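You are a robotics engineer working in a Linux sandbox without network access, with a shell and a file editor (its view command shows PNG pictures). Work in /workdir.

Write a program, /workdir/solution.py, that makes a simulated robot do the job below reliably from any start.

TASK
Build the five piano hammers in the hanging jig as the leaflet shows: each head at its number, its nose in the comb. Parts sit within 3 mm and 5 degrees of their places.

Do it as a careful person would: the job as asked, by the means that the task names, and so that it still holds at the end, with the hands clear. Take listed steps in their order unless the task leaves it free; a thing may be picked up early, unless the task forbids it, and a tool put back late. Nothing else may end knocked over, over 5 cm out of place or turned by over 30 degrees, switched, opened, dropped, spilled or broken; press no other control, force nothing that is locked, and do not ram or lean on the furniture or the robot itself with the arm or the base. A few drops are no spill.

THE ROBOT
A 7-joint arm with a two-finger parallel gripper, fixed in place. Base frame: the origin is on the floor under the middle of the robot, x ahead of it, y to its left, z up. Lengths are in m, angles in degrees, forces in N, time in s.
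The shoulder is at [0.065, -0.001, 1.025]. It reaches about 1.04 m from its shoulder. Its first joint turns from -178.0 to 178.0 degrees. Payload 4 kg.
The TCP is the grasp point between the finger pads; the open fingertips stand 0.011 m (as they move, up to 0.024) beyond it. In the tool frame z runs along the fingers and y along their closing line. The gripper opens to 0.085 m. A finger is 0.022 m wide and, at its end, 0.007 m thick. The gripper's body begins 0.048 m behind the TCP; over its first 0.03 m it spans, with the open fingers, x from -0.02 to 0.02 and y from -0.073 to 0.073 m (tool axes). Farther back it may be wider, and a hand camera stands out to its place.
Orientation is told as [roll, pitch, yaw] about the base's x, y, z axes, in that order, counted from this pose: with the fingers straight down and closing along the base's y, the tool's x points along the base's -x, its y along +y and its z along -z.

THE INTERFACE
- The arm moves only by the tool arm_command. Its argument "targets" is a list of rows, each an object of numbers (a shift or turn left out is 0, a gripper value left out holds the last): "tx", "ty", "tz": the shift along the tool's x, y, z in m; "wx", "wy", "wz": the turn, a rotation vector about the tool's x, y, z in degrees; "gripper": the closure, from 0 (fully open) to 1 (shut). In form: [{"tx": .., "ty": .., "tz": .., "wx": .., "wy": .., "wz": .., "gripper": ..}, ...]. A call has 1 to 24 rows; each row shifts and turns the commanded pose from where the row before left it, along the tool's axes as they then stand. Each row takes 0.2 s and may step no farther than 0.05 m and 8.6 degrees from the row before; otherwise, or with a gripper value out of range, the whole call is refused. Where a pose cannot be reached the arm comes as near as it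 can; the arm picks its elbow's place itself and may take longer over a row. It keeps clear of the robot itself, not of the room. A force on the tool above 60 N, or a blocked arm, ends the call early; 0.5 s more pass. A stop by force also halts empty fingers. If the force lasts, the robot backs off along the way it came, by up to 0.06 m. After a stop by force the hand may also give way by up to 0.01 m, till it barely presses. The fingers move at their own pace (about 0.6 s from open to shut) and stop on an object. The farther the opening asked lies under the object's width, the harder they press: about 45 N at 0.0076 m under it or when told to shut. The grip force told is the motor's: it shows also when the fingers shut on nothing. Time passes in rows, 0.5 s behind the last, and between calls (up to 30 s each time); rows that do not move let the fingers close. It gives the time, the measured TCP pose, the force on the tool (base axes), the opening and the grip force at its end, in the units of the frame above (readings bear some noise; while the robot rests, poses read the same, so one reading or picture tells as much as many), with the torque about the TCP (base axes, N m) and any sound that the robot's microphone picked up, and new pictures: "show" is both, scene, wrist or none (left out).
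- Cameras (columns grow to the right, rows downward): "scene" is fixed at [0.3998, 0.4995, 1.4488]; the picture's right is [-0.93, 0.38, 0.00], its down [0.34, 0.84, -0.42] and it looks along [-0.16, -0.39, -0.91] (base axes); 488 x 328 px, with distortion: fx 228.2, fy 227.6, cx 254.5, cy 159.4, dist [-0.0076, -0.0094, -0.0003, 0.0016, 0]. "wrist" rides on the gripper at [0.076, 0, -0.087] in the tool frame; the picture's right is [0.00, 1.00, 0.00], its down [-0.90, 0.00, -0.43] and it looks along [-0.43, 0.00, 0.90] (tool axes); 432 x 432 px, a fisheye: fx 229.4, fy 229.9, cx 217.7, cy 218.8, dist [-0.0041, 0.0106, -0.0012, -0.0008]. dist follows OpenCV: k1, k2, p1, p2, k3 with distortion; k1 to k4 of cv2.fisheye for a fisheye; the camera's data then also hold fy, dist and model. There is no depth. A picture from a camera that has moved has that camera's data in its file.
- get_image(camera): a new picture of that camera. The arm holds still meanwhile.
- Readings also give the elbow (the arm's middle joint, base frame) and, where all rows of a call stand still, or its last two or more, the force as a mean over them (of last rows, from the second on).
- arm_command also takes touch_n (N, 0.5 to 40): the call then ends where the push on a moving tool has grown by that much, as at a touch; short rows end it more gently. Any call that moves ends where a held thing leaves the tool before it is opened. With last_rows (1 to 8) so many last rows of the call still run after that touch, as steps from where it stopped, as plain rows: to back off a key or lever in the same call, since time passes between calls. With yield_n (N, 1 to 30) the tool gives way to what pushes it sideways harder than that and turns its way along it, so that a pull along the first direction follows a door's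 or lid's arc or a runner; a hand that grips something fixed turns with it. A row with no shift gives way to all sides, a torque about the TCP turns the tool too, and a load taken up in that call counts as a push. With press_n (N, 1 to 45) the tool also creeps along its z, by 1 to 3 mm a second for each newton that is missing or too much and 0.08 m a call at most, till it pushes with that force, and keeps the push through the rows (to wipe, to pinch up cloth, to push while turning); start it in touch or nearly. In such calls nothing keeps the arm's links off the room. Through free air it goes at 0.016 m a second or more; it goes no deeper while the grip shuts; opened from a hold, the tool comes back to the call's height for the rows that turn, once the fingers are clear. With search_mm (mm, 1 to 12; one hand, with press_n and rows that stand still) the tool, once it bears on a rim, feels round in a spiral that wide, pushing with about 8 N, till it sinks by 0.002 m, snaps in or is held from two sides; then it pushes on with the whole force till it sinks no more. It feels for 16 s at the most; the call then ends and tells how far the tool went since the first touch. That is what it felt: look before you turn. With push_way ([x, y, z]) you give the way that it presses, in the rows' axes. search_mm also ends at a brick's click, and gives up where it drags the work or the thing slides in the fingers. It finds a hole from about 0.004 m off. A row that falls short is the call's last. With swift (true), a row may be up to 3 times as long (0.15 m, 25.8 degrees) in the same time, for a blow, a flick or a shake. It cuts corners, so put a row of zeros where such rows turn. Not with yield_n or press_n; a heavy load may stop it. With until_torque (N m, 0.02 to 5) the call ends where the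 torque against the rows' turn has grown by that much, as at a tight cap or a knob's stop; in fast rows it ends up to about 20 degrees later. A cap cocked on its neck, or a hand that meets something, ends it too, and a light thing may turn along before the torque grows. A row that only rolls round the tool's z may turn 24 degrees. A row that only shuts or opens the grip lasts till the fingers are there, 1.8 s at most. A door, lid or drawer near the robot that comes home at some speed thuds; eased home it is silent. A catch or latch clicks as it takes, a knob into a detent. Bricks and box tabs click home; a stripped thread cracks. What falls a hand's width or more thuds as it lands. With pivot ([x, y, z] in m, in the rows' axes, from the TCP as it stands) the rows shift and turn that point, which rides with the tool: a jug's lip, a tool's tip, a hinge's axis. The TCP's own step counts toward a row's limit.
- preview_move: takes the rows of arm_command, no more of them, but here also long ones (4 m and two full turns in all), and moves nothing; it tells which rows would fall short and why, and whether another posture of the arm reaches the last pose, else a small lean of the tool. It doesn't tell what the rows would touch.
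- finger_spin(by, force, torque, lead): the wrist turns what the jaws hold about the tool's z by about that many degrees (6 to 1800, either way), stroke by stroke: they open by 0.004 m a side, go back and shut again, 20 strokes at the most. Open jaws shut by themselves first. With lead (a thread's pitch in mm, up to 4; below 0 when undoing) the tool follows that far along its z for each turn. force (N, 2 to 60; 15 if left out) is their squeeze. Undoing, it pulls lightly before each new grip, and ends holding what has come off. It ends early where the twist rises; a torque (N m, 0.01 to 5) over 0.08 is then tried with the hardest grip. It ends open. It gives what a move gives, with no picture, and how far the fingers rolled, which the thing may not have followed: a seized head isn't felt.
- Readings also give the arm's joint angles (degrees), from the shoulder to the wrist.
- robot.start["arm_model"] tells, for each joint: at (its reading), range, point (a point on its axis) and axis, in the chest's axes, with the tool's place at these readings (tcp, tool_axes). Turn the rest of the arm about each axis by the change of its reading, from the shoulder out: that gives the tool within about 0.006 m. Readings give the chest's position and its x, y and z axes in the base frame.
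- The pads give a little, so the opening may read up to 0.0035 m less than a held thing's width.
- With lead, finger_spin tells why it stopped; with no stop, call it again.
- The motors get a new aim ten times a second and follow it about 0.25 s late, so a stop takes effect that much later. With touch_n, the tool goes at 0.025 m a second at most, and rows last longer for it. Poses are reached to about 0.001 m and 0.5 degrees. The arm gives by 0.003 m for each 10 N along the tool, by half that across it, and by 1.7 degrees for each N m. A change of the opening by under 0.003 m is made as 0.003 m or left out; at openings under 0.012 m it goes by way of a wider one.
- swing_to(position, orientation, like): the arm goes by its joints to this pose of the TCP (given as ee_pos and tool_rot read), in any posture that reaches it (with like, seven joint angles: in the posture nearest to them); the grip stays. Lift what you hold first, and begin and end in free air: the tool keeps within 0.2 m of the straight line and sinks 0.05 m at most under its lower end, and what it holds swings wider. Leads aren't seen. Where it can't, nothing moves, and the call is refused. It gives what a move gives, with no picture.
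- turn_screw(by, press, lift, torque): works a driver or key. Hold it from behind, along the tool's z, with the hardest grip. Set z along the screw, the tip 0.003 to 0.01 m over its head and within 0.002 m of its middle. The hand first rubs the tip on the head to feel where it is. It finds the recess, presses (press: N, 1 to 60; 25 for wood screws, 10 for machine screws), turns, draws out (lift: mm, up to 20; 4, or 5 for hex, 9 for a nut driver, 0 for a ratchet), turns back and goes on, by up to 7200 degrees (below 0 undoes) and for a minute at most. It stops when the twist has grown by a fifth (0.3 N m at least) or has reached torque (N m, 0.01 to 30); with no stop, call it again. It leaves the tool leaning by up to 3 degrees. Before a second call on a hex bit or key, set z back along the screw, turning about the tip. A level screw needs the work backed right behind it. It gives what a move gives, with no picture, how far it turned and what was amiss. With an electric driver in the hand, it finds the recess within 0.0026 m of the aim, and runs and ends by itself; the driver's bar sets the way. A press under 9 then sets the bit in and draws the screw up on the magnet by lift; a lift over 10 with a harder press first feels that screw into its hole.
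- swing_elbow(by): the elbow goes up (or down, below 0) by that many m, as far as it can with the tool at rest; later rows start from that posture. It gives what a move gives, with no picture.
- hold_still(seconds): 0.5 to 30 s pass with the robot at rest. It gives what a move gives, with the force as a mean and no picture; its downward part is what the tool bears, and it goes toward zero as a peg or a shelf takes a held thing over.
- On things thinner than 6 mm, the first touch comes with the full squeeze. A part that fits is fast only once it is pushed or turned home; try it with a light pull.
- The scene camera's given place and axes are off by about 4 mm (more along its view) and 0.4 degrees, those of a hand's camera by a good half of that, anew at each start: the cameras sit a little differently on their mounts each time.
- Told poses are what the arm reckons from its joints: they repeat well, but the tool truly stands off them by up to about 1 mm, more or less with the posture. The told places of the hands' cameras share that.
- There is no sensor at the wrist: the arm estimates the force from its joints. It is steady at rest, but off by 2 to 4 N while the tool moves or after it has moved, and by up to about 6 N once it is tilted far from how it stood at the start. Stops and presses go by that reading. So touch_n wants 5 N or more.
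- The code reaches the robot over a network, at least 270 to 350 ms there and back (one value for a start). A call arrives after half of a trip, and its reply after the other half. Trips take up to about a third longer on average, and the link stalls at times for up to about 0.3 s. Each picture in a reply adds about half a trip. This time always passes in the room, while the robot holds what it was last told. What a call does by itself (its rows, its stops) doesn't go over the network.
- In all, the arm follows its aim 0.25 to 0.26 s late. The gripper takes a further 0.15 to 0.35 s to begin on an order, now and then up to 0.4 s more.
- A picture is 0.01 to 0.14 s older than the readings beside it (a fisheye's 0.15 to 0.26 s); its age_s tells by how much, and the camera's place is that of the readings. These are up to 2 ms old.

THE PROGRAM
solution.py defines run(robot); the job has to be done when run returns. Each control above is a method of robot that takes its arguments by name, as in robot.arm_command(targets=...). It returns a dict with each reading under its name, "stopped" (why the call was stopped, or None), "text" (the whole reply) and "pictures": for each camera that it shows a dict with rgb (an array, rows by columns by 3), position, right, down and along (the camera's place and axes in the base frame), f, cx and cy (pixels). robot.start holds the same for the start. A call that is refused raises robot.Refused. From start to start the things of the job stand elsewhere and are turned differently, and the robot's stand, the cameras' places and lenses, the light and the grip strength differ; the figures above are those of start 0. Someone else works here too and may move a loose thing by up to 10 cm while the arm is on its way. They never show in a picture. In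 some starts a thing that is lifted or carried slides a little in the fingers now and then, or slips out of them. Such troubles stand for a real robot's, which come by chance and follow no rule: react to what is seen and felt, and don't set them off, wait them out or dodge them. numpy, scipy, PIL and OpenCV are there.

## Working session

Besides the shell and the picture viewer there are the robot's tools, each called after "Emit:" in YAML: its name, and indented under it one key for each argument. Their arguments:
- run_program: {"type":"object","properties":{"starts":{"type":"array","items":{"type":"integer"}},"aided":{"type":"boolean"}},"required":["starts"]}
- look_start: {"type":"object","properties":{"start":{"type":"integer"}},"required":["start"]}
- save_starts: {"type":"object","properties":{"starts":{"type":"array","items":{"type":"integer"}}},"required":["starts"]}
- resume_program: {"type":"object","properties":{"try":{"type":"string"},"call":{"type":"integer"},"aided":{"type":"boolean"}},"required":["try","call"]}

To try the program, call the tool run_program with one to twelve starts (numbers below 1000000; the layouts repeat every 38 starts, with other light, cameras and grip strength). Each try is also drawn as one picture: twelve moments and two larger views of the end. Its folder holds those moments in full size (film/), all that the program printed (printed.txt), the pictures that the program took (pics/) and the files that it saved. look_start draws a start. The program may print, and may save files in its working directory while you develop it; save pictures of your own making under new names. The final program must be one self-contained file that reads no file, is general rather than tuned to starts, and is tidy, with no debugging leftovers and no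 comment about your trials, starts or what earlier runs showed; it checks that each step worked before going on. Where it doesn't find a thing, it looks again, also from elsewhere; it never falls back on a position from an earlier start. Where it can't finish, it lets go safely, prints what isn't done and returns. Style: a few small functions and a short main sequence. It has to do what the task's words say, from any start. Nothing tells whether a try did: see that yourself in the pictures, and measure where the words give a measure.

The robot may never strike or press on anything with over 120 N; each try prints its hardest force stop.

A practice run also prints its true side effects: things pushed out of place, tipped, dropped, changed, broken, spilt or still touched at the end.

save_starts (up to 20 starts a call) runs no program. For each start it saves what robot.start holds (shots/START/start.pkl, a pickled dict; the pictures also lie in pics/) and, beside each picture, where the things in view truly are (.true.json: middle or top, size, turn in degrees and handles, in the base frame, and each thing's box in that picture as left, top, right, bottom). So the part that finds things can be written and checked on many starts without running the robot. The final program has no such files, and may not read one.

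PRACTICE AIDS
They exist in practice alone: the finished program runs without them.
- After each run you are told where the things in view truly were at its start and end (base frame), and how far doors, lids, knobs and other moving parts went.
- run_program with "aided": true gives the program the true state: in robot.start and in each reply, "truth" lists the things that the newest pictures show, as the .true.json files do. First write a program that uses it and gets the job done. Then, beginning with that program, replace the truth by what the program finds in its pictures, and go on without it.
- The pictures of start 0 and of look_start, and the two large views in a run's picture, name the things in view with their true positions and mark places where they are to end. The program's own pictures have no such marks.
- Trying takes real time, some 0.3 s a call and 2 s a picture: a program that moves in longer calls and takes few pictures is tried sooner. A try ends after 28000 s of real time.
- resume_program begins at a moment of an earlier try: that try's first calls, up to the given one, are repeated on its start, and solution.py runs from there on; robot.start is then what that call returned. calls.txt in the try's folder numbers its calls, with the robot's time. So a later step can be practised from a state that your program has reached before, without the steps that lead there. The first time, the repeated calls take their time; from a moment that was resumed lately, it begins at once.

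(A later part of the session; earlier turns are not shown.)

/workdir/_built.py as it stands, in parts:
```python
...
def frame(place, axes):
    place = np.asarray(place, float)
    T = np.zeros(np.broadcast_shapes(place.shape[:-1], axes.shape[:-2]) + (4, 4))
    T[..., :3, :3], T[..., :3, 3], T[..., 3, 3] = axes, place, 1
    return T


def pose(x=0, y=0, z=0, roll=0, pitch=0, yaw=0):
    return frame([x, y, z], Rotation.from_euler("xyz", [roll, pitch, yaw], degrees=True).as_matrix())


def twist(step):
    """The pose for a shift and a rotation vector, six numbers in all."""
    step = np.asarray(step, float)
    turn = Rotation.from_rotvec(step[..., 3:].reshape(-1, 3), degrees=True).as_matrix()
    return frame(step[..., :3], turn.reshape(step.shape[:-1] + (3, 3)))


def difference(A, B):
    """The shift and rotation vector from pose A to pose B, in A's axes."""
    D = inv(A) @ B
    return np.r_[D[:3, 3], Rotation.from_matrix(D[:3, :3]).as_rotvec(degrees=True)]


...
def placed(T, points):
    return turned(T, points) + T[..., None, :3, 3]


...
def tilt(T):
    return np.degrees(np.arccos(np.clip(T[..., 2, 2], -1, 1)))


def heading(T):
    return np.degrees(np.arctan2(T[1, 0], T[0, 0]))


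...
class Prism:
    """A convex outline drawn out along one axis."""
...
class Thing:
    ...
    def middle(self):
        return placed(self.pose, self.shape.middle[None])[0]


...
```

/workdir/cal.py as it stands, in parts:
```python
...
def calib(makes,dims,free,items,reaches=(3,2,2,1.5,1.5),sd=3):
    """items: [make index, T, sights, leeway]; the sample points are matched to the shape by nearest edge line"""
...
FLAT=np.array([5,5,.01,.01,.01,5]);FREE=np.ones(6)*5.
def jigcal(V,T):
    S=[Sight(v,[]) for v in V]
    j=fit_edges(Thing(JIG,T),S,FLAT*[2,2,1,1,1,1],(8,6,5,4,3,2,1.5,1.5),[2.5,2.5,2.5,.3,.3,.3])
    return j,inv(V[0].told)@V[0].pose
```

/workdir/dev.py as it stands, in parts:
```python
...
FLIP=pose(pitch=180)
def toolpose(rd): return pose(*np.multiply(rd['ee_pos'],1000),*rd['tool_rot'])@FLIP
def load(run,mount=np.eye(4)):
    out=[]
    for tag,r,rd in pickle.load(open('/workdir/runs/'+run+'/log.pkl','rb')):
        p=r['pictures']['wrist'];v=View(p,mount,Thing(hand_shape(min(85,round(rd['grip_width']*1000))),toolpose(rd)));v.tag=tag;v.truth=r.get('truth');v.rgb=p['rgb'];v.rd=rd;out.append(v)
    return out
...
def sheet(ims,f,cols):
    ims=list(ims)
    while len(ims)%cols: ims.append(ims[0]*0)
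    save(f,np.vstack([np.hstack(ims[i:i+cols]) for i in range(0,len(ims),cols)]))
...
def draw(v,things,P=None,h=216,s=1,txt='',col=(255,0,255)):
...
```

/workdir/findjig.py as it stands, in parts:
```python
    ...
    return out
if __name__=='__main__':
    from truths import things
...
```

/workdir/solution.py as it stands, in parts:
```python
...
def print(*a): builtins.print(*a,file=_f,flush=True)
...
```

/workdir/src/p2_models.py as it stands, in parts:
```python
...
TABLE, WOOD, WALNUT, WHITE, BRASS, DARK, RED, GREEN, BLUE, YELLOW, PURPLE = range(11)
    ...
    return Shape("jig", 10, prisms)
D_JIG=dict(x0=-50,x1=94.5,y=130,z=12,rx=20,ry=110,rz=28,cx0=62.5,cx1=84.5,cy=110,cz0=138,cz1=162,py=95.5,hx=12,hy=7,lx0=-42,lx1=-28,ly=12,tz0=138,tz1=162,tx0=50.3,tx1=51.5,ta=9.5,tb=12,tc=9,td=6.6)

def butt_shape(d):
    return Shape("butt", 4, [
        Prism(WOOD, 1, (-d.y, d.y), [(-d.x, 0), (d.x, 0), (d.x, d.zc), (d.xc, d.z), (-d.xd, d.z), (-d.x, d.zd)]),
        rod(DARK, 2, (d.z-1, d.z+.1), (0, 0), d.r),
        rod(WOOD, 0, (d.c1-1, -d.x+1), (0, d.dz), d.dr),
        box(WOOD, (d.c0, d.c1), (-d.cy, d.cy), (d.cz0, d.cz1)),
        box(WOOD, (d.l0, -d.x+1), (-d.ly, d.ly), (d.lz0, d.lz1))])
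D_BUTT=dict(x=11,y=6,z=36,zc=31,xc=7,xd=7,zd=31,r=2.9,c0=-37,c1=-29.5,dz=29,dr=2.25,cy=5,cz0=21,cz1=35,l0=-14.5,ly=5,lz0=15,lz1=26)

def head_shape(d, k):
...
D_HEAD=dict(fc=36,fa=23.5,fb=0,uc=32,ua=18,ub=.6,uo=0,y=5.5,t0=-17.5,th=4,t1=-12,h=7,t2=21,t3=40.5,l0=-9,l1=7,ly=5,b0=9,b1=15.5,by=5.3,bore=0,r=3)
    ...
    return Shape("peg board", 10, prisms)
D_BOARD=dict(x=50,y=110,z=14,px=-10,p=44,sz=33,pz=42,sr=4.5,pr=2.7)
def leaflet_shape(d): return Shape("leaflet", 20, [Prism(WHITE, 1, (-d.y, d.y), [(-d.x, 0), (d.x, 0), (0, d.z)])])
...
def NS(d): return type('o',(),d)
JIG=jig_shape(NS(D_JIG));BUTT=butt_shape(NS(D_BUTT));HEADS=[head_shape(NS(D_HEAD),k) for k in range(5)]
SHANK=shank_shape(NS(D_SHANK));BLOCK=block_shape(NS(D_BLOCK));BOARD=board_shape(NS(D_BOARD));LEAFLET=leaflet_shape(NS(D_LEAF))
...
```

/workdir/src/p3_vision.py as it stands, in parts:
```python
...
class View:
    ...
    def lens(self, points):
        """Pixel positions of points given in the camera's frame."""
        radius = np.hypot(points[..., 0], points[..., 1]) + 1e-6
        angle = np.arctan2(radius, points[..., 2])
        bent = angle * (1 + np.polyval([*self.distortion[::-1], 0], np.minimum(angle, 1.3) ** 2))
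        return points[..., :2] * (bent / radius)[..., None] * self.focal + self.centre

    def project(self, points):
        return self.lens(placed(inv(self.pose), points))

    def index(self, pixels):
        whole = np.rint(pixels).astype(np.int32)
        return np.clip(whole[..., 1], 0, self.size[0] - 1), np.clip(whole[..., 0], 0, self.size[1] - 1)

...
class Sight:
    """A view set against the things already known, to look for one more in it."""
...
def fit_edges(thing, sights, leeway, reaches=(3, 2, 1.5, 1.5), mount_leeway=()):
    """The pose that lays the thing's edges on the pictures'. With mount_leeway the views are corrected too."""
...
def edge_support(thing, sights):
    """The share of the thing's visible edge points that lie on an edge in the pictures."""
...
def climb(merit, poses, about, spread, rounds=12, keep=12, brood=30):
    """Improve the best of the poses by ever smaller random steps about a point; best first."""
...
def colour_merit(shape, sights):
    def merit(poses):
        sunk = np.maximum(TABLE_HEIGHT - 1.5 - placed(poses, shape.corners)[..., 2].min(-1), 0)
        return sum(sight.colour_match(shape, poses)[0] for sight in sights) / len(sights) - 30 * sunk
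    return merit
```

View /workdir/v/a.png

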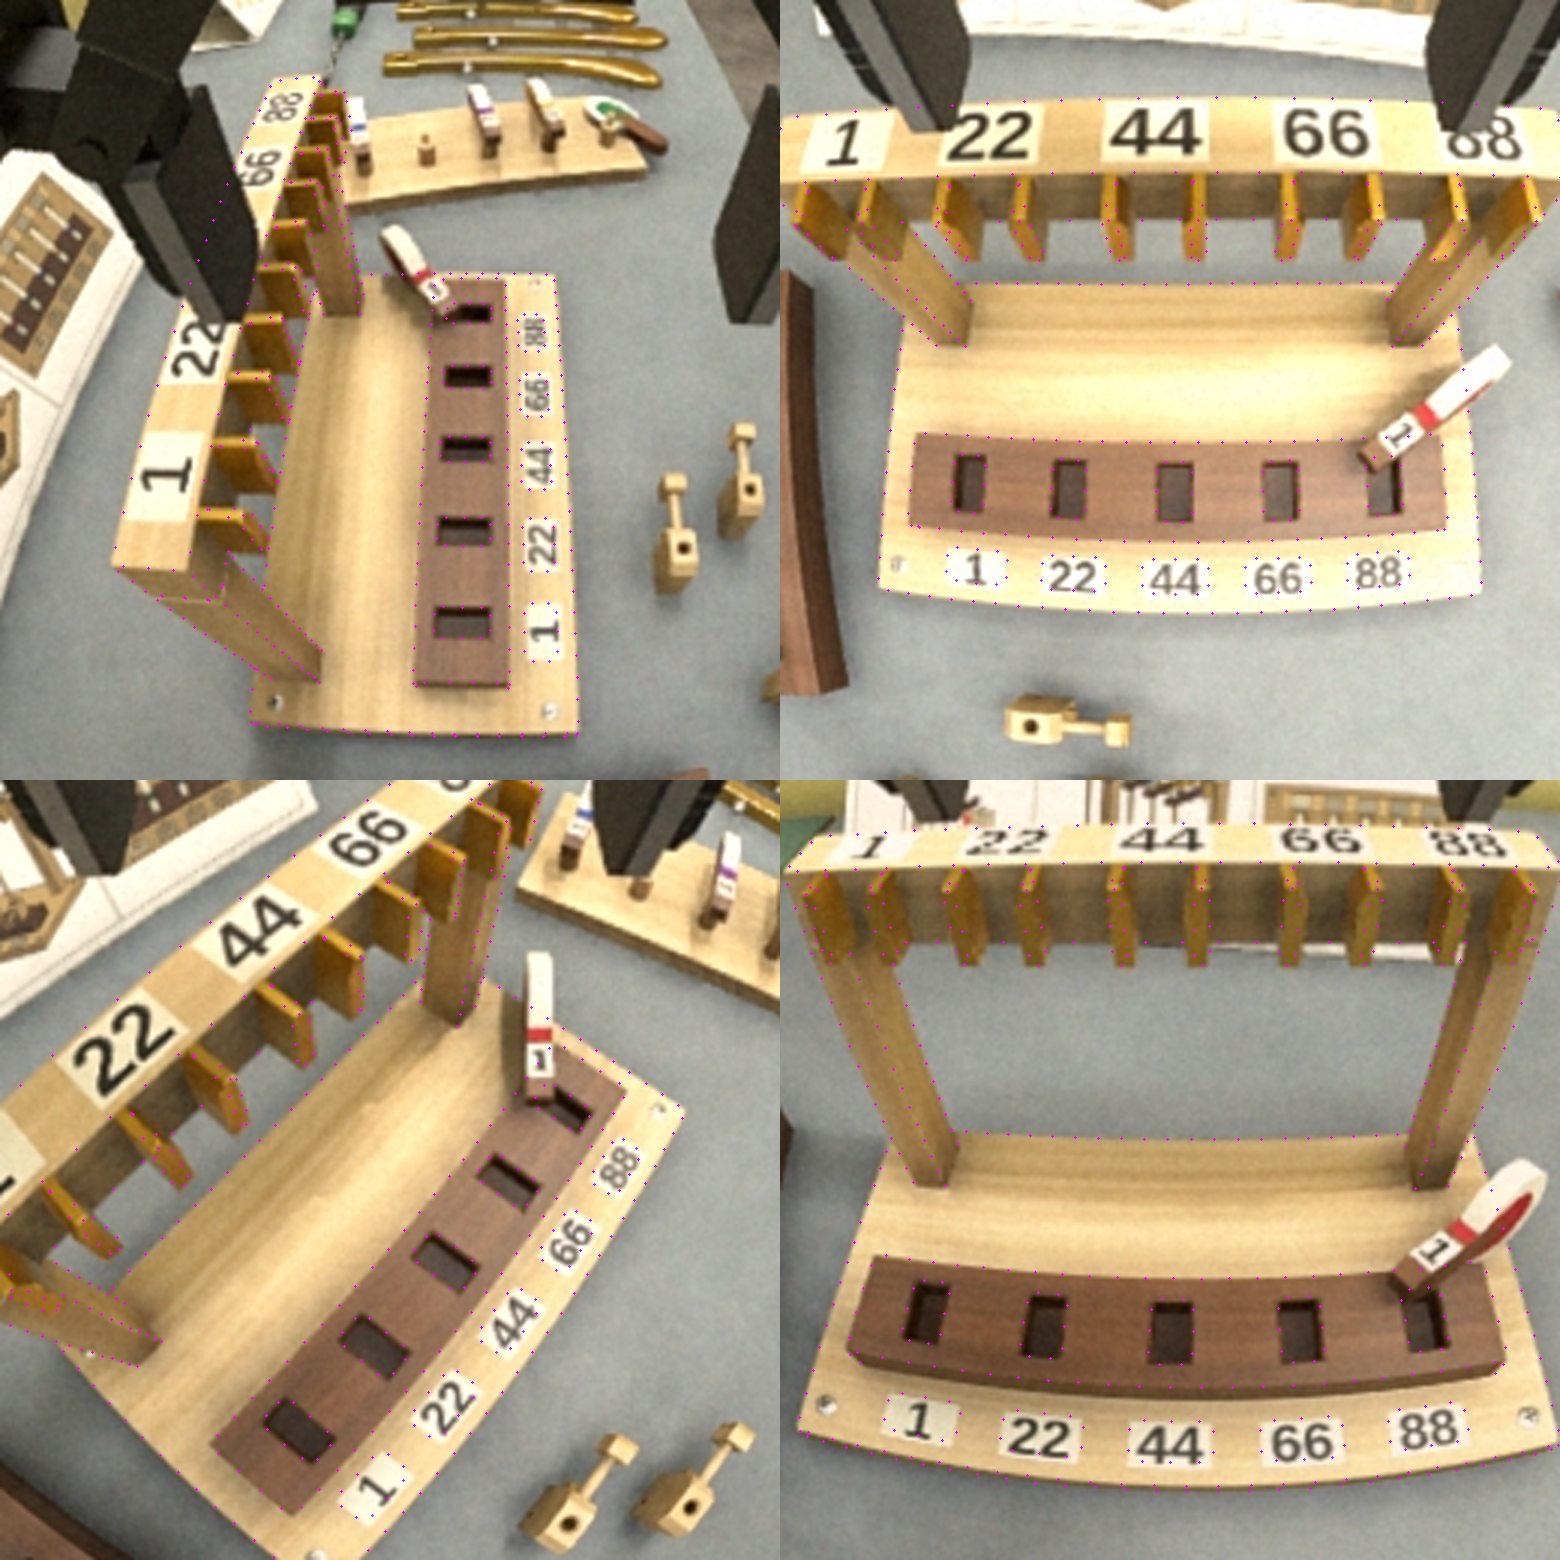

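```bash
cd /workdir && sed -i 's/lx0=-42,lx1=-28,ly=12,/lx0=-42,lx1=-27,ly=13.4,/; s/tx0=50.3,tx1=51.5,ta=9.5,tb=12,tc=9,td=6.6/tx0=50,tx1=50.5,ta=9.3,tb=12,tc=9.3,td=6.6/' src/p2_models.py && cat >> cal.py <<'E'
def truth(V):
    out={}
    for v in V:
        for t in v.truth: out[(t['name'],tuple(np.round(t['centre'],2)))]=t
    return list(out.values())
def tthing(t):
    c=np.multiply(t['centre'],1000)
    if t['name']=='hammer butt': return Thing(BUTT,pose(*c,yaw=t['yaw']+90)@pose(13,0,-18))
    if t['name']=='hammer shank': return Thing(SHANK,pose(*c)@pose(0,0,-57.5))
    if t['name']=='shank block': return Thing(BLOCK,pose(c[0],c[1],740,yaw=t['yaw']))
    if t['name']=='hammer head':
        k=np.argmin(abs(np.array([40,34,28,22,17])-t['size'][2]*1000))
        return Thing(HEADS[k],pose(*c,yaw=t['yaw']+90)@pose(pitch=t['tilt'] if t['tilt']<5 else 0)@pose(-21))
def near(V,t,d): return [v for v in V if norm(v.pose[:3,3]-t.middle)<d and v.lens(placed(inv(v.pose),t.middle[None]))[0,1]<330 and norm(v.project(t.middle[None])-216)<190]
def search(shape,T,S,spread,n=600):
    P=T@twist(rng.normal(size=(n,6))*spread)
    return Thing(shape,climb(colour_merit(shape,S),P,shape.middle,np.array(spread)*.7)[0])
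E
python - <<'E'
from cal import *
J,m=pickle.load(open('m0.pkl','rb'));V=load('005_start0',m);j=Thing(JIG,J)
Th=[t for t in map(tthing,truth(V)) if t]
items=[]
for t in Th:
    if t.shape is BUTT:
        W=near(V,t,230);print(len(W))
        if len(W)>2: items.append([0,t.pose,[Sight(v,[j]+[o for o in Th if o is not t]) for v in W],FLAT])
d,Ts=calib([butt_shape],D_BUTT,list(D_BUTT),items)
for it,T in zip(items,Ts): print(difference(it[1],T))
B=butt_shape(NS(d));k=np.argmax([len(it[2]) for it in items]);t=Thing(B,Ts[k])
W=sorted(near(V,t,230),key=lambda v:norm(v.pose[:3,3]-t.middle))
sheet([draw(v,[t],t.middle,45,5) for v in W[:8]],'a.png',4)
E
```

```text
4
6
7
0
5
n 2019 med 0.276 x=10.98(0.04) y=5.99(0.03) z=35.79(0.06) zc=31.75(0.17) xc=7.03(0.11) xd=7.08(0.12) zd=31.43(0.17) r=2.75(0.04) c0=-36.86(0.07) c1=-29.13(0.06) dz=28.98(0.11) dr=2.09(0.05) cy=4.90(0.05) cz0=21.01(0.14) cz1=36.23(0.09) l0=-14.66(0.10) ly=5.05(0.13) lz0=17.29(0.32) lz1=22.40(0.28)
[-0.56 -0.32 -0.   -0.   -0.    0.3 ]
[ 0.59 -0.17  0.   -0.   -0.   -0.02]
[ 0.52 -0.09  0.01  0.    0.   -0.32]
[-0.73 -0.75  0.   -0.    0.   -0.42]
```

View /workdir/v/a.png

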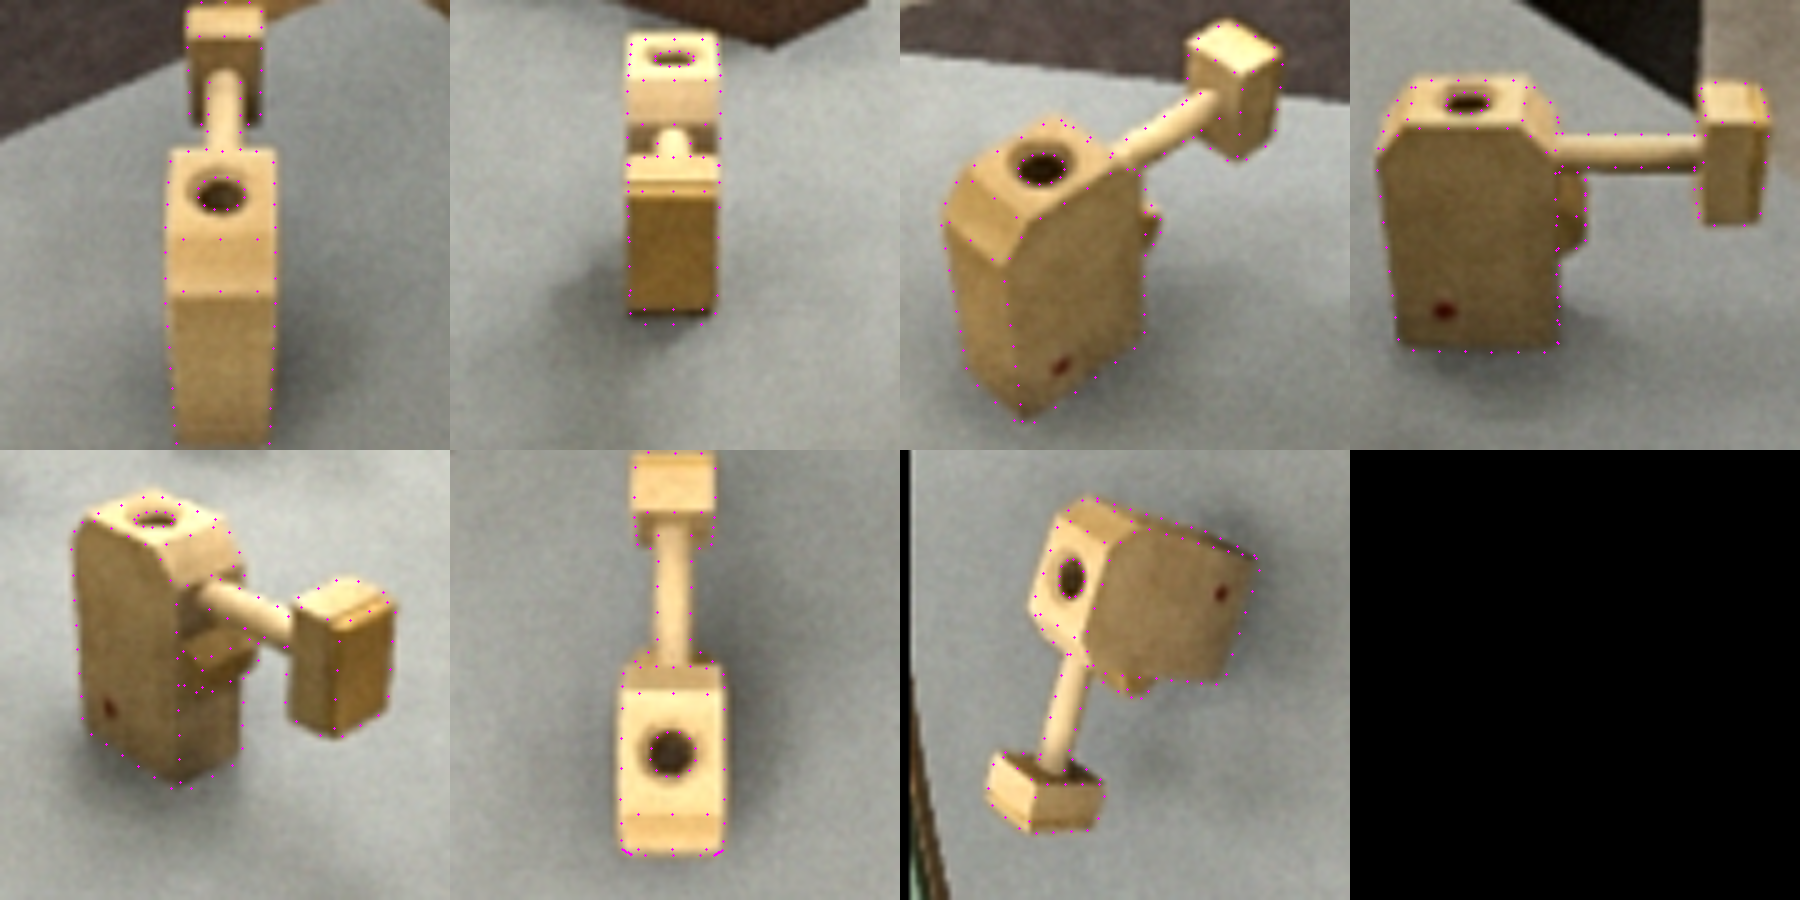

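```bash
cd /workdir && python - <<'E'
s=open('src/p2_models.py').read()
s=s.replace("box(WOOD, (d.l0, -d.x+1), (-d.ly, d.ly), (d.lz0, d.lz1))","Prism(WOOD, 1, (-5, 5), [(-10, 13), (-14.7, 17), (-14.7, 22.5), (-10, 26)])")
s=s.replace("zc=31,xc=7,xd=7,zd=31,r=2.9,c0=-37,c1=-29.5,dz=29,dr=2.25,cy=5,cz0=21,cz1=35","zc=31.5,xc=7,xd=7,zd=31.5,r=2.9,c0=-37,c1=-29,dz=29,dr=2.1,cy=5,cz0=22,cz1=36")
open('src/p2_models.py','w').write(s)
E
cat > prep.py <<'E'
from cal import *
from multiprocessing import Pool
RUNS=['009_start9']+['010_start%d'%i for i in (11,14,15,20,21,24,27,34,35,5,2,30)]
def one(run):
    V=load(run);T=toolpose(V[0].rd)@inv(FLIP);T=pose(T[0,3],T[1,3],740,yaw=heading(T));Sv=[v for v in V if v.tag=='survey']
    S=[Sight(v,[]) for v in Sv[:3]]
    T=search(JIG,T,S,[15,15,0,0,0,2],200).pose
    j,m=jigcal(Sv,T);V=load(run,m);Sv=[v for v in V if v.tag=='survey']
    tr=truth(V);Th=[tthing(t) for t in tr]
    S=[Sight(v,[j]) for v in Sv]
    pegs=[t for t,r in zip(Th,tr) if r['name']=='hammer head' and r['tilt']==3]
    T=pose(*pegs[0].pose[:2,3],740,yaw=heading(pegs[0].pose))
    b=search(BOARD,T,S[:5],[10,60,0,0,0,2],300);b=fit_edges(b,S,FLAT,(5,4,3,2))
    l=search(LEAFLET,j.pose@pose(300,0,0),S[:5],[40,60,0,0,0,15],400);l=fit_edges(l,S,FLAT*3,(6,5,4,3,2))
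    out=[j,b,l]
    for t,r in zip(Th,tr):
        if r['name']=='hammer head' and r['tilt']!=3:
            W=near(V,t,330);S=[Sight(v,[j,b,l]) for v in W]
            if not W: continue
            P=frame(np.multiply(r['centre'],1000),Rotation.random(2000).as_matrix())@pose(-21)
            t=Thing(t.shape,climb(colour_merit(t.shape,S),P,t.shape.middle,np.array([5,5,5,25,15,15]),14,20)[0]);t=fit_edges(t,S,FREE)
            print(run,t.shape.name,t.middle-np.multiply(r['centre'],1000),r['tilt'],tilt(t.pose).round(1),round(edge_support(t,S),2))
        out.append(t)
    print(run,'mount',difference(np.eye(4),m),'leaf',difference(j.pose,l.pose)[[0,1,5]],'board',difference(j.pose,b.pose)[[0,1,5]],flush=True)
    return run,(m,[(t.shape.name,t.pose) for t in out])
if __name__=='__main__':
    pickle.dump(dict(Pool(2).map(one,RUNS,1)),open('prep.pkl','wb'))
E
time OMP_NUM_THREADS=1 OPENBLAS_NUM_THREADS=1 python prep.py
```

```text
009_start9 head 1 [-0.97 -1.27 -0.44] 111 110.9 0.81
009_start9 head 22 [ 0.54 -1.83  0.58] 11 10.2 0.75
009_start9 mount [-2.18  0.94 -1.71 -0.34  0.27 -0.27] leaf [345.13 -77.14   5.26] board [  30.12 -266.7   -87.48]
010_start11 head 1 [-1.44  0.14  0.9 ] 112 112.1 0.83
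010_start11 head 22 [-0.62 -1.09  0.67] 11 11.0 0.72
010_start11 mount [-1.74  2.51 -6.76 -0.08  0.14  0.09] leaf [302.11 -62.4    1.23] board [  47.94 -277.38  -85.82]
010_start15 head 22 [-0.82 -0.02  0.23] 90 89.2 0.85
010_start15 mount [ 1.61  0.81  3.12 -0.08  0.31 -0.1 ] leaf [357.56 -63.73  -2.43] board [  42.02 -242.29 -100.48]
010_start14 head 1 [ 0.48 -0.16  0.57] 115 115.1 0.79
010_start14 head 22 [ 1.14 -0.52  0.89] 11 11.8 0.76
010_start14 mount [ 0.49  2.23 -1.39  0.01  0.01 -0.01] leaf [359.21 -74.38   2.44] board [  57.73 -280.33  -90.3 ]
010_start20 head 1 [ 0.45 -0.1   0.37] 113 113.4 0.79
010_start20 head 22 [ 0.64 -0.77  1.33] 11 12.3 0.72
010_start20 mount [-0.46  0.31 -3.51 -0.15  0.17 -0.48] leaf [364.09   9.69   1.48] board [  68.34 -248.06  -99.43]
010_start21 head 1 [0.49 0.   1.17] 90 89.7 0.83
010_start21 head 22 [ 0.44 -1.03  0.28] 90 88.4 0.87
010_start21 mount [-0.67  1.76 -1.61 -0.02  0.15 -0.03] leaf [ 339.5  -113.     -0.45] board [  21.5  -204.44  -91.15]
010_start24 head 1 [1.24 0.66 0.62] 90 88.7 0.83
010_start24 head 22 [ 0.61 -1.32  0.4 ] 11 11.7 0.76
010_start24 mount [-0.68  0.17 -4.68 -0.22  0.04 -0.1 ] leaf [359.53 -34.73   3.25] board [ -10.22 -230.14  -90.05]
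010_start27 head 1 [-0.62 -0.47  0.97] 97 97.2 0.81
010_start27 head 22 [-1.41  0.06  0.94] 11 10.5 0.72
010_start27 mount [-0.97  0.41 -0.94 -0.19  0.2   0.18] leaf [308.36 -87.87  -2.75] board [ -12.16 -252.92  -84.75]
010_start34 head 1 [ 0.93 -1.24 -0.23] 120 119.8 0.79
010_start34 head 22 [ 2.13 -0.75  1.16] 11 11.4 0.78
010_start34 mount [-0.5   1.48 -1.09 -0.17 -0.14  0.2 ] leaf [370.39  26.54   1.97] board [  -5.76 -240.36  -87.05]
010_start35 head 1 [0.36 0.28 1.73] 98 97.7 0.81
010_start35 head 22 [-0.77 -0.6   0.68] 90 88.5 0.85
010_start35 mount [ 0.71  0.59  0.94 -0.13 -0.01  0.15] leaf [246.2  -34.59  -5.76] board [ -28.28 -262.52 -109.01]
010_start5 head 1 [-0.15 -0.85 -1.06] 14 12.8 0.8
010_start5 head 22 [-1.26 -0.34 -0.02] 94 92.6 0.87
010_start5 mount [-0.01 -0.53 -1.29 -0.02  0.07  0.01] leaf [331.04   9.43   8.25] board [ -27.14 -267.47 -102.28]
010_start2 head 22 [ 0.33 -1.12 -0.33] 11 10.5 0.78
010_start2 mount [ 1.13  2.33 -1.8  -0.3   0.05 -0.01] leaf [290.48 -75.56  14.07] board [  -8.34 -249.69 -102.32]
010_start30 head 1 [1.2  0.13 0.7 ] 14 14.8 0.74
010_start30 head 22 [ 0.16 -1.22  1.05] 24 23.4 0.72
010_start30 mount [ 1.73  2.16 -4.47 -0.11 -0.02  0.09] leaf [321.25  73.79   0.96] board [ -64.12 -214.92  -89.62]multiprocessing.pool.RemoteTraceback: 
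"""
Traceback (most recent call last):
  File "/workdir/prep.py", line 25, in one
    return run,(m,[(t.shape.name,t.pose) for t in out])
                    ^^^^^^^
AttributeError: 'NoneType' object has no attribute 'shape'
"""

The above exception was the direct cause of the following exception:

Traceback (most recent call last):
  File "/workdir/prep.py", line 27, in <module>
    pickle.dump(dict(Pool(2).map(one,RUNS,1)),open('prep.pkl','wb'))
                     ~~~~~~~~~~~^^^^^^^^^^^^
AttributeError: 'NoneType' object has no attribute 'shape'

real	4m17.188s
user	7m33.347s
sys	0m7.414s
```

```bash
cd /workdir && sed -i 's/tr=truth(V);Th=/tr=[t for t in truth(V) if tthing(t)];Th=/; s/^    print(run,.mount.*$//; s/^            print(run,t.shape.*$//' prep.py && sed -i 's/\[2.5,2.5,2.5,.3,.3,.3\]/[2,2,4,.3,.3,.3]/' cal.py && export OMP_NUM_THREADS=1 OPENBLAS_NUM_THREADS=1 && time python prep.py && cat >> cal.py <<'E'
SH={s.name:s for s in [JIG,BUTT,SHANK,BLOCK,BOARD,LEAFLET,*HEADS]}
def data(run):
    m,th=pickle.load(open('/workdir/prep.pkl','rb'))[run];return load(run,m),[Thing(SH[n],T) for n,T in th]
RUNS=['009_start9']+['010_start%d'%i for i in (11,14,15,20,21,24,27,34,35,5,2,30)]
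E
python - <<'E'
from cal import *
items=[];bi=[];li=[];ki=[]
for run in RUNS[::2]:
    V,Th=data(run)
    for t in Th:
        o=[x for x in Th if x is not t]
        if t.shape in HEADS:
            W=near(V,t,260)
            if len(W)>2: items.append([HEADS.index(t.shape),t.pose,[Sight(v,o) for v in W],FREE])
        if t.shape is BOARD: bi.append([0,t.pose,[Sight(v,o) for v in near(V,t,420)],FLAT])
        if t.shape is BLOCK: ki.append([0,t.pose,[Sight(v,o) for v in near(V,t,420)],FLAT])
        if t.shape is LEAFLET: li.append([0,t.pose,[Sight(v,o) for v in V[:9]],FLAT])
print([it[0] for it in items])
d,Ts=calib([lambda d,k=k:head_shape(d,k) for k in range(5)],D_HEAD,[f for f in D_HEAD if f not in('t0',)],items)
d,Ts=calib([board_shape],D_BOARD,list(D_BOARD),bi,(6,5,4,3,2,2,1.5),10)
d,Ts=calib([block_shape],D_BLOCK,list(D_BLOCK),ki)
d,Ts=calib([leaflet_shape],D_LEAF,list(D_LEAF),li,(8,6,5,4,3,2),10)
V,Th=data(RUNS[9]);sheet([draw(V[i],Th,None,216,2) for i in (2,3)],'a.png',2)
E
```

```text
[1, 1, 1, 3, 1, 1, 3, 0, 3, 4]
n 4715 med 0.214 fc=36.06(0.12) fa=23.80(0.09) fb=-0.83(0.10) uc=31.19(0.32) ua=19.09(0.38) ub=0.27(0.03) uo=5.89(0.40) y=5.16(0.02) th=3.95(0.28) t1=-10.25(0.73) h=7.27(0.08) t2=40.08(1.02) t3=54.67(1.04) l0=-9.84(0.13) l1=6.62(0.13) ly=5.38(0.04) b0=6.65(0.13) b1=15.68(0.17) by=5.22(0.08) bore=-0.00(2.98) r=3.32(2.80)
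n 5824 med 0.214 x=49.77(0.03) y=109.72(0.04) z=14.02(0.09) px=-14.66(0.08) p=44.61(0.05) sz=27.54(0.21) pz=42.00(10.00) sr=1.25(0.06) pr=0.63(0.14)
n 2305 med 0.127 x=20.05(0.05) y=99.99(0.10) z=28.07(0.24)
n 1573 med 0.321 x=128.31(0.77) y=210.89(0.09) z=242.79(0.85)
real	4m0.623s
user	6m49.451s
sys	0m7.535s
```

View /workdir/v/a.png

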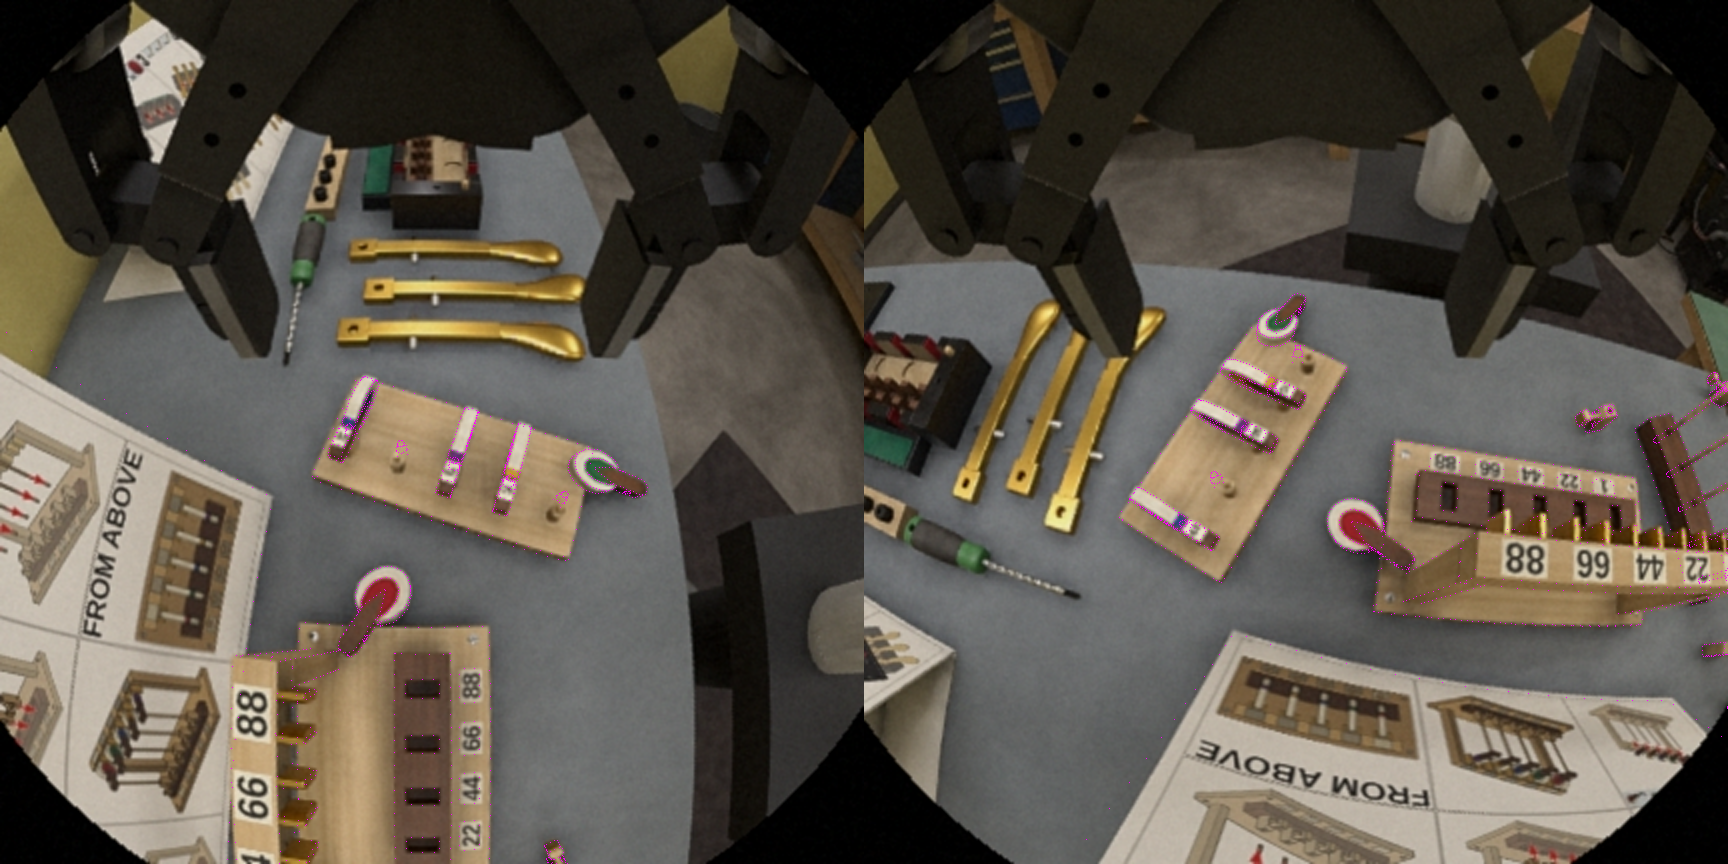

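```bash
cd /workdir && export OMP_NUM_THREADS=1 OPENBLAS_NUM_THREADS=1 && sed -i 's/px=-10,p=44/px=-22,p=44/' src/p2_models.py && python - <<'E'
from cal import *
import json,collections
names=collections.Counter()
for f in glob.glob('shots/*/pics/*.true.json'):
    d=json.load(open(f));d=d if isinstance(d,list) else d.get('things',d)
    for t in d:
        if not t['name'].startswith(('hammer','shank')):
            names[t['name']]+=1
            if names[t['name']]<2: print(f,t)
print(names)
items=[];bi=[];rel=[]
for run in RUNS+['x']:
    if run=='x':
        J,m=pickle.load(open('m0.pkl','rb'));V=load('005_start0',m);Th=[t for t in map(tthing,truth(V)) if t and t.shape in HEADS[2:]]
    else: V,Th=data(run)
    for t in Th:
        o=[x for x in Th if x is not t]
        if t.shape in HEADS:
            W=near(V,t,300)
            if len(W)>2 and (tilt(t.pose)>40 or len(items)%2 or run=='x'): 
                S=[Sight(v,o) for v in W];items.append([HEADS.index(t.shape),t.pose,S,FREE])
        if t.shape is BOARD: bi.append([0,t.pose,[Sight(v,o) for v in near(V,t,330)],FLAT])
print([it[0] for it in items])
d,Ts=calib([lambda d,k=k:head_shape(d,k) for k in range(5)],D_HEAD,[f for f in D_HEAD if f not in('t0',)],items,(2,2,2,1.5,1.5),1)
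pickle.dump(d,open('dh.pkl','wb'))
ims=[]
for it,T in zip(items,Ts):
    t=Thing(head_shape(NS(d),it[0]),T);v=min((s.view for s in it[2]),key=lambda v:norm(v.pose[:3,3]-t.middle))
    ims.append((norm(v.pose[:3,3]-t.middle),draw(v,[t],t.middle,56,4)))
sheet([i for _,i in sorted(ims,key=lambda x:x[0])[:8]],'a.png',4)
d,Ts=calib([board_shape],D_BOARD,list(D_BOARD),bi,(3,2,2,1.5),1)
E
```

```text
shots/23/pics/000_wrist.true.json {'name': 'peg board', 'centre': [0.485, -0.021, 0.761], 'size': [0.1, 0.22, 0.042], 'yaw': -91.0, 'tilt': 0, 'foot_top_z': [0.74, 0.782], 'box': [184, 112, 241, 219]}
shots/23/pics/000_wrist.true.json {'name': 'soft pedal', 'centre': [0.441, -0.174, 0.748], 'size': [0.053, 0.246, 0.015], 'yaw': -90.0, 'tilt': 0, 'foot_top_z': [0.74, 0.755], 'box': [118, 88, 155, 207]}
shots/17/pics/000_wrist.true.json {'name': 'treble key block', 'centre': [0.527, -0.362, 0.784], 'size': [0.037, 0.178, 0.088], 'yaw': -180.0, 'tilt': 0, 'foot_top_z': [0.74, 0.828], 'box': [93, 203, 178, 235]}
shots/2/pics/000_wrist.true.json {'name': 'leaflet', 'centre': [0.718, 0.145, 0.873], 'size': [0.42, 0.193, 0.265], 'yaw': -76.0, 'tilt': 0, 'foot_top_z': [0.74, 1.005], 'box': [110, 231, 321, 362]}
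Counter({'peg board': 24, 'treble key block': 10, 'soft pedal': 4, 'leaflet': 4})
[0, 1, 0, 1, 1, 3, 0, 1, 0, 1, 0, 1, 0, 1, 0, 1, 0, 1, 1, 3, 2, 3, 4]
n 13640 med 0.230 fc=36.76(0.07) fa=23.47(0.04) fb=-0.37(0.03) uc=32.05(0.10) ua=18.40(0.10) ub=0.43(0.01) uo=3.35(0.19) y=5.14(0.01) th=3.90(0.09) t1=-11.22(0.25) h=7.11(0.03) t2=19.68(0.35) t3=41.03(0.40) l0=-9.72(0.07) l1=6.70(0.07) ly=5.32(0.03) b0=8.81(0.08) b1=15.75(0.08) by=5.18(0.06) bore=1.05(0.18) r=5.80(0.07)
n 6766 med 0.269 x=49.77(0.03) y=109.82(0.05) z=14.20(0.09) px=-20.36(0.04) p=43.98(0.02) sz=32.24(0.12) pz=42.75(0.08) sr=5.73(0.04) pr=2.31(0.03)
```

View /workdir/v/a.png

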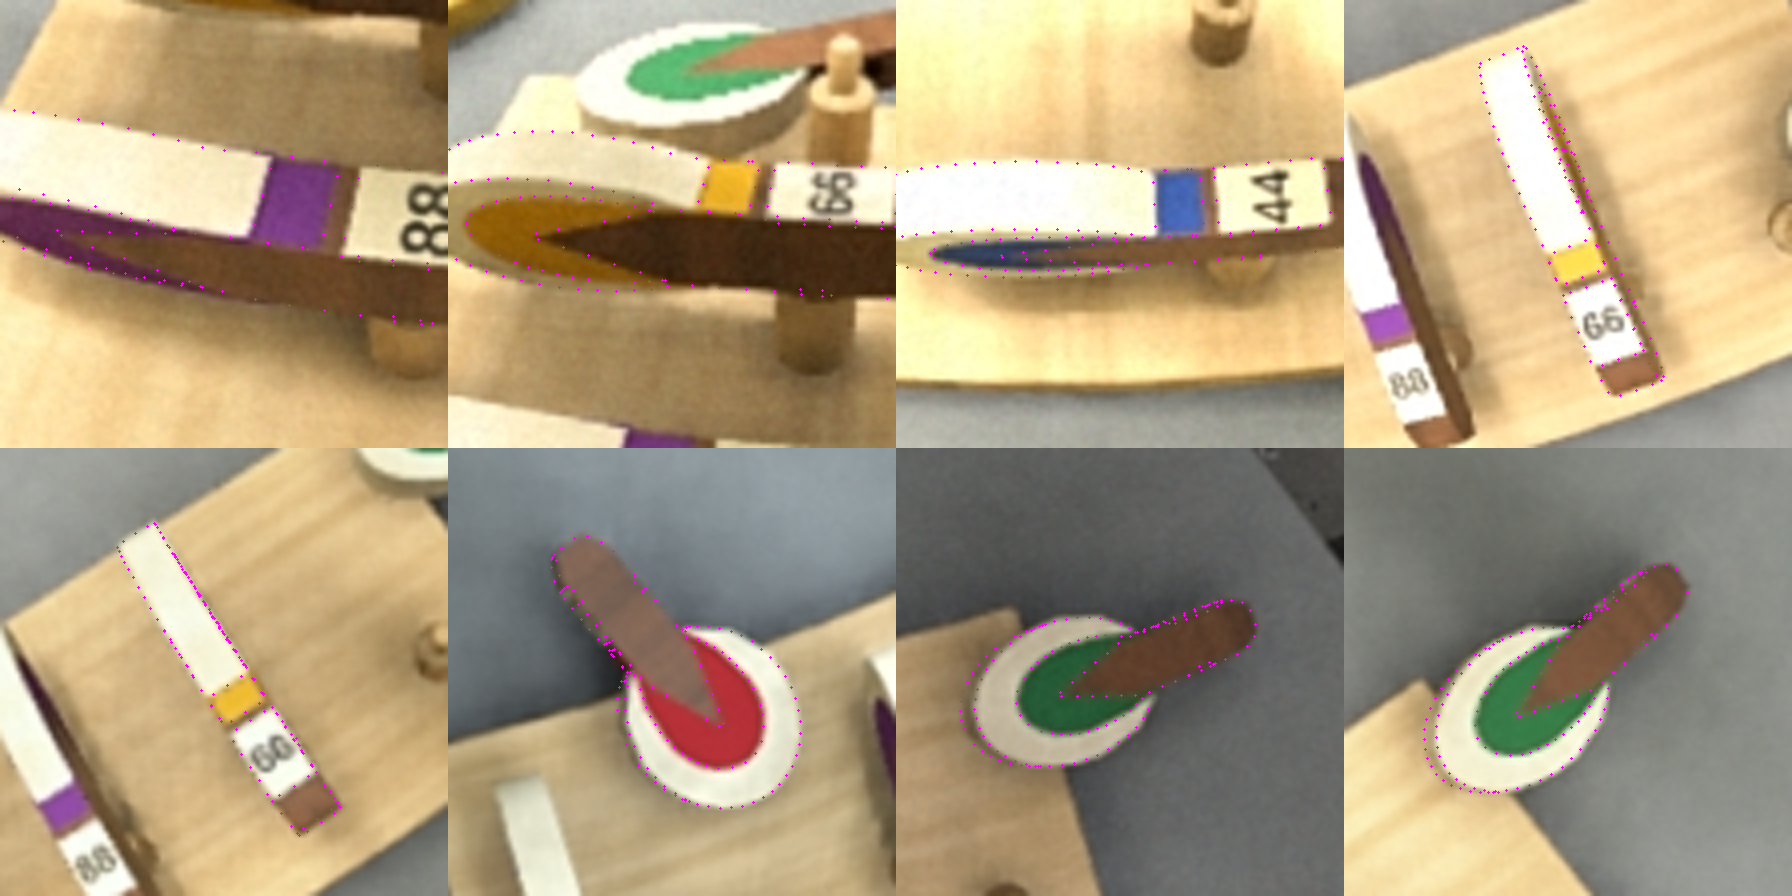

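```bash
cd /workdir && export OMP_NUM_THREADS=1 OPENBLAS_NUM_THREADS=1 && sed -i 's/^D_HEAD=.*/D_HEAD=dict(fc=36.5,fa=23.5,fb=-.3,uc=32,ua=18.4,ub=.43,uo=3.4,y=5.2,t0=-17.5,th=4,t1=-11.3,h=7,t2=19.7,t3=41,l0=-9.7,l1=6.7,ly=5.2,b0=8.8,b1=15.7,by=5.2,bore=0,r=3)/; s/^D_BOARD=.*/D_BOARD=dict(x=50,y=110,z=14,px=-20.3,p=44,sz=32,pz=42,sr=5.7,pr=2.4)/' src/p2_models.py && python - <<'E'
from cal import *
R=[];C=[];ims=[]
for run in RUNS:
    V,Th=data(run);b=Th[1];o=[x for x in Th if x is not b]
    b=fit_edges(b,[Sight(v,o) for v in near(V,b,400)],FLAT)
    tr=[t for t in truth(V) if t['name']=='hammer head']
    for t in Th:
        if t.shape in HEADS:
            W=near(V,t,380)
            if len(W)<3: continue
            t2=fit_edges(t,[Sight(v,[x for x in Th if x is not t]) for v in W],FREE)
            r=min(tr,key=lambda r:norm(np.multiply(r['centre'],1000)-t2.middle));C.append(placed(inv(t2.pose),np.multiply([r['centre']],1000))[0])
            if abs(t.middle[2]-778)<1.5 and tilt(t.pose)<4:
                P=placed(inv(t2.pose)@b.pose,np.array([[-20.3,k*44,36] for k in range(-2,3)]));R.append(np.r_[P[norm(P,axis=1).argmin()],tilt(t2.pose)])
            if tilt(t.pose)>50:
                for v in V:
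                    e=placed(inv(t2.pose),v.pose[None,:3,3])[0]
                    if -e[2]/norm(e)>.6 and norm(e)<260 and any(v is w for w in W): ims.append((norm(e),draw(v,[],t2.pose[:3,3],30,7),draw(v,[t2],t2.pose[:3,3],30,7)))
R=np.array(R);print(len(R),np.median(R,0),R.std(0));print(np.median(C,0),np.std(C,0))
J,m=pickle.load(open('m0.pkl','rb'));V=load('005_start0',m)
r=[t for t in truth(V) if t['name']=='hammer head' and t['tilt']>50][0];S=[Sight(v,[]) for v in V[26:31]];s=HEADS[1]
P=frame(np.multiply(r['centre'],1000),Rotation.random(2000).as_matrix())@pose(-21)
t2=fit_edges(Thing(s,climb(colour_merit(s,S),P,s.middle,np.array([5,5,5,25,15,15]),14,20)[0]),S,FREE)
for v in V[26:34]:
    e=placed(inv(t2.pose),v.pose[None,:3,3])[0];print(e)
    if -e[2]/norm(e)>.4: ims.append((norm(e),draw(v,[],t2.pose[:3,3],30,7),draw(v,[t2],t2.pose[:3,3],30,7)))
ims=sorted(ims,key=lambda x:x[0])[:4];sheet([i[1] for i in ims]+[i[2] for i in ims],'a.png',len(ims))
E
```

```text
40 [ 0.4  -0.08 -4.32  2.75] [0.23 0.29 0.37 0.45]
[22.02 -0.   -1.12] [0.71 0.7  0.66]
[ 20.2  188.38   2.71]
[-62.68 144.99 -13.9 ]
[ -18.23  119.89 -111.81]
[  75.94  108.97 -143.88]
[111.25 146.1  -49.03]
[ 141.85  158.59 -206.11]
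[  52.86  176.4  -191.63]
[   4.93  175.99 -151.87]
```

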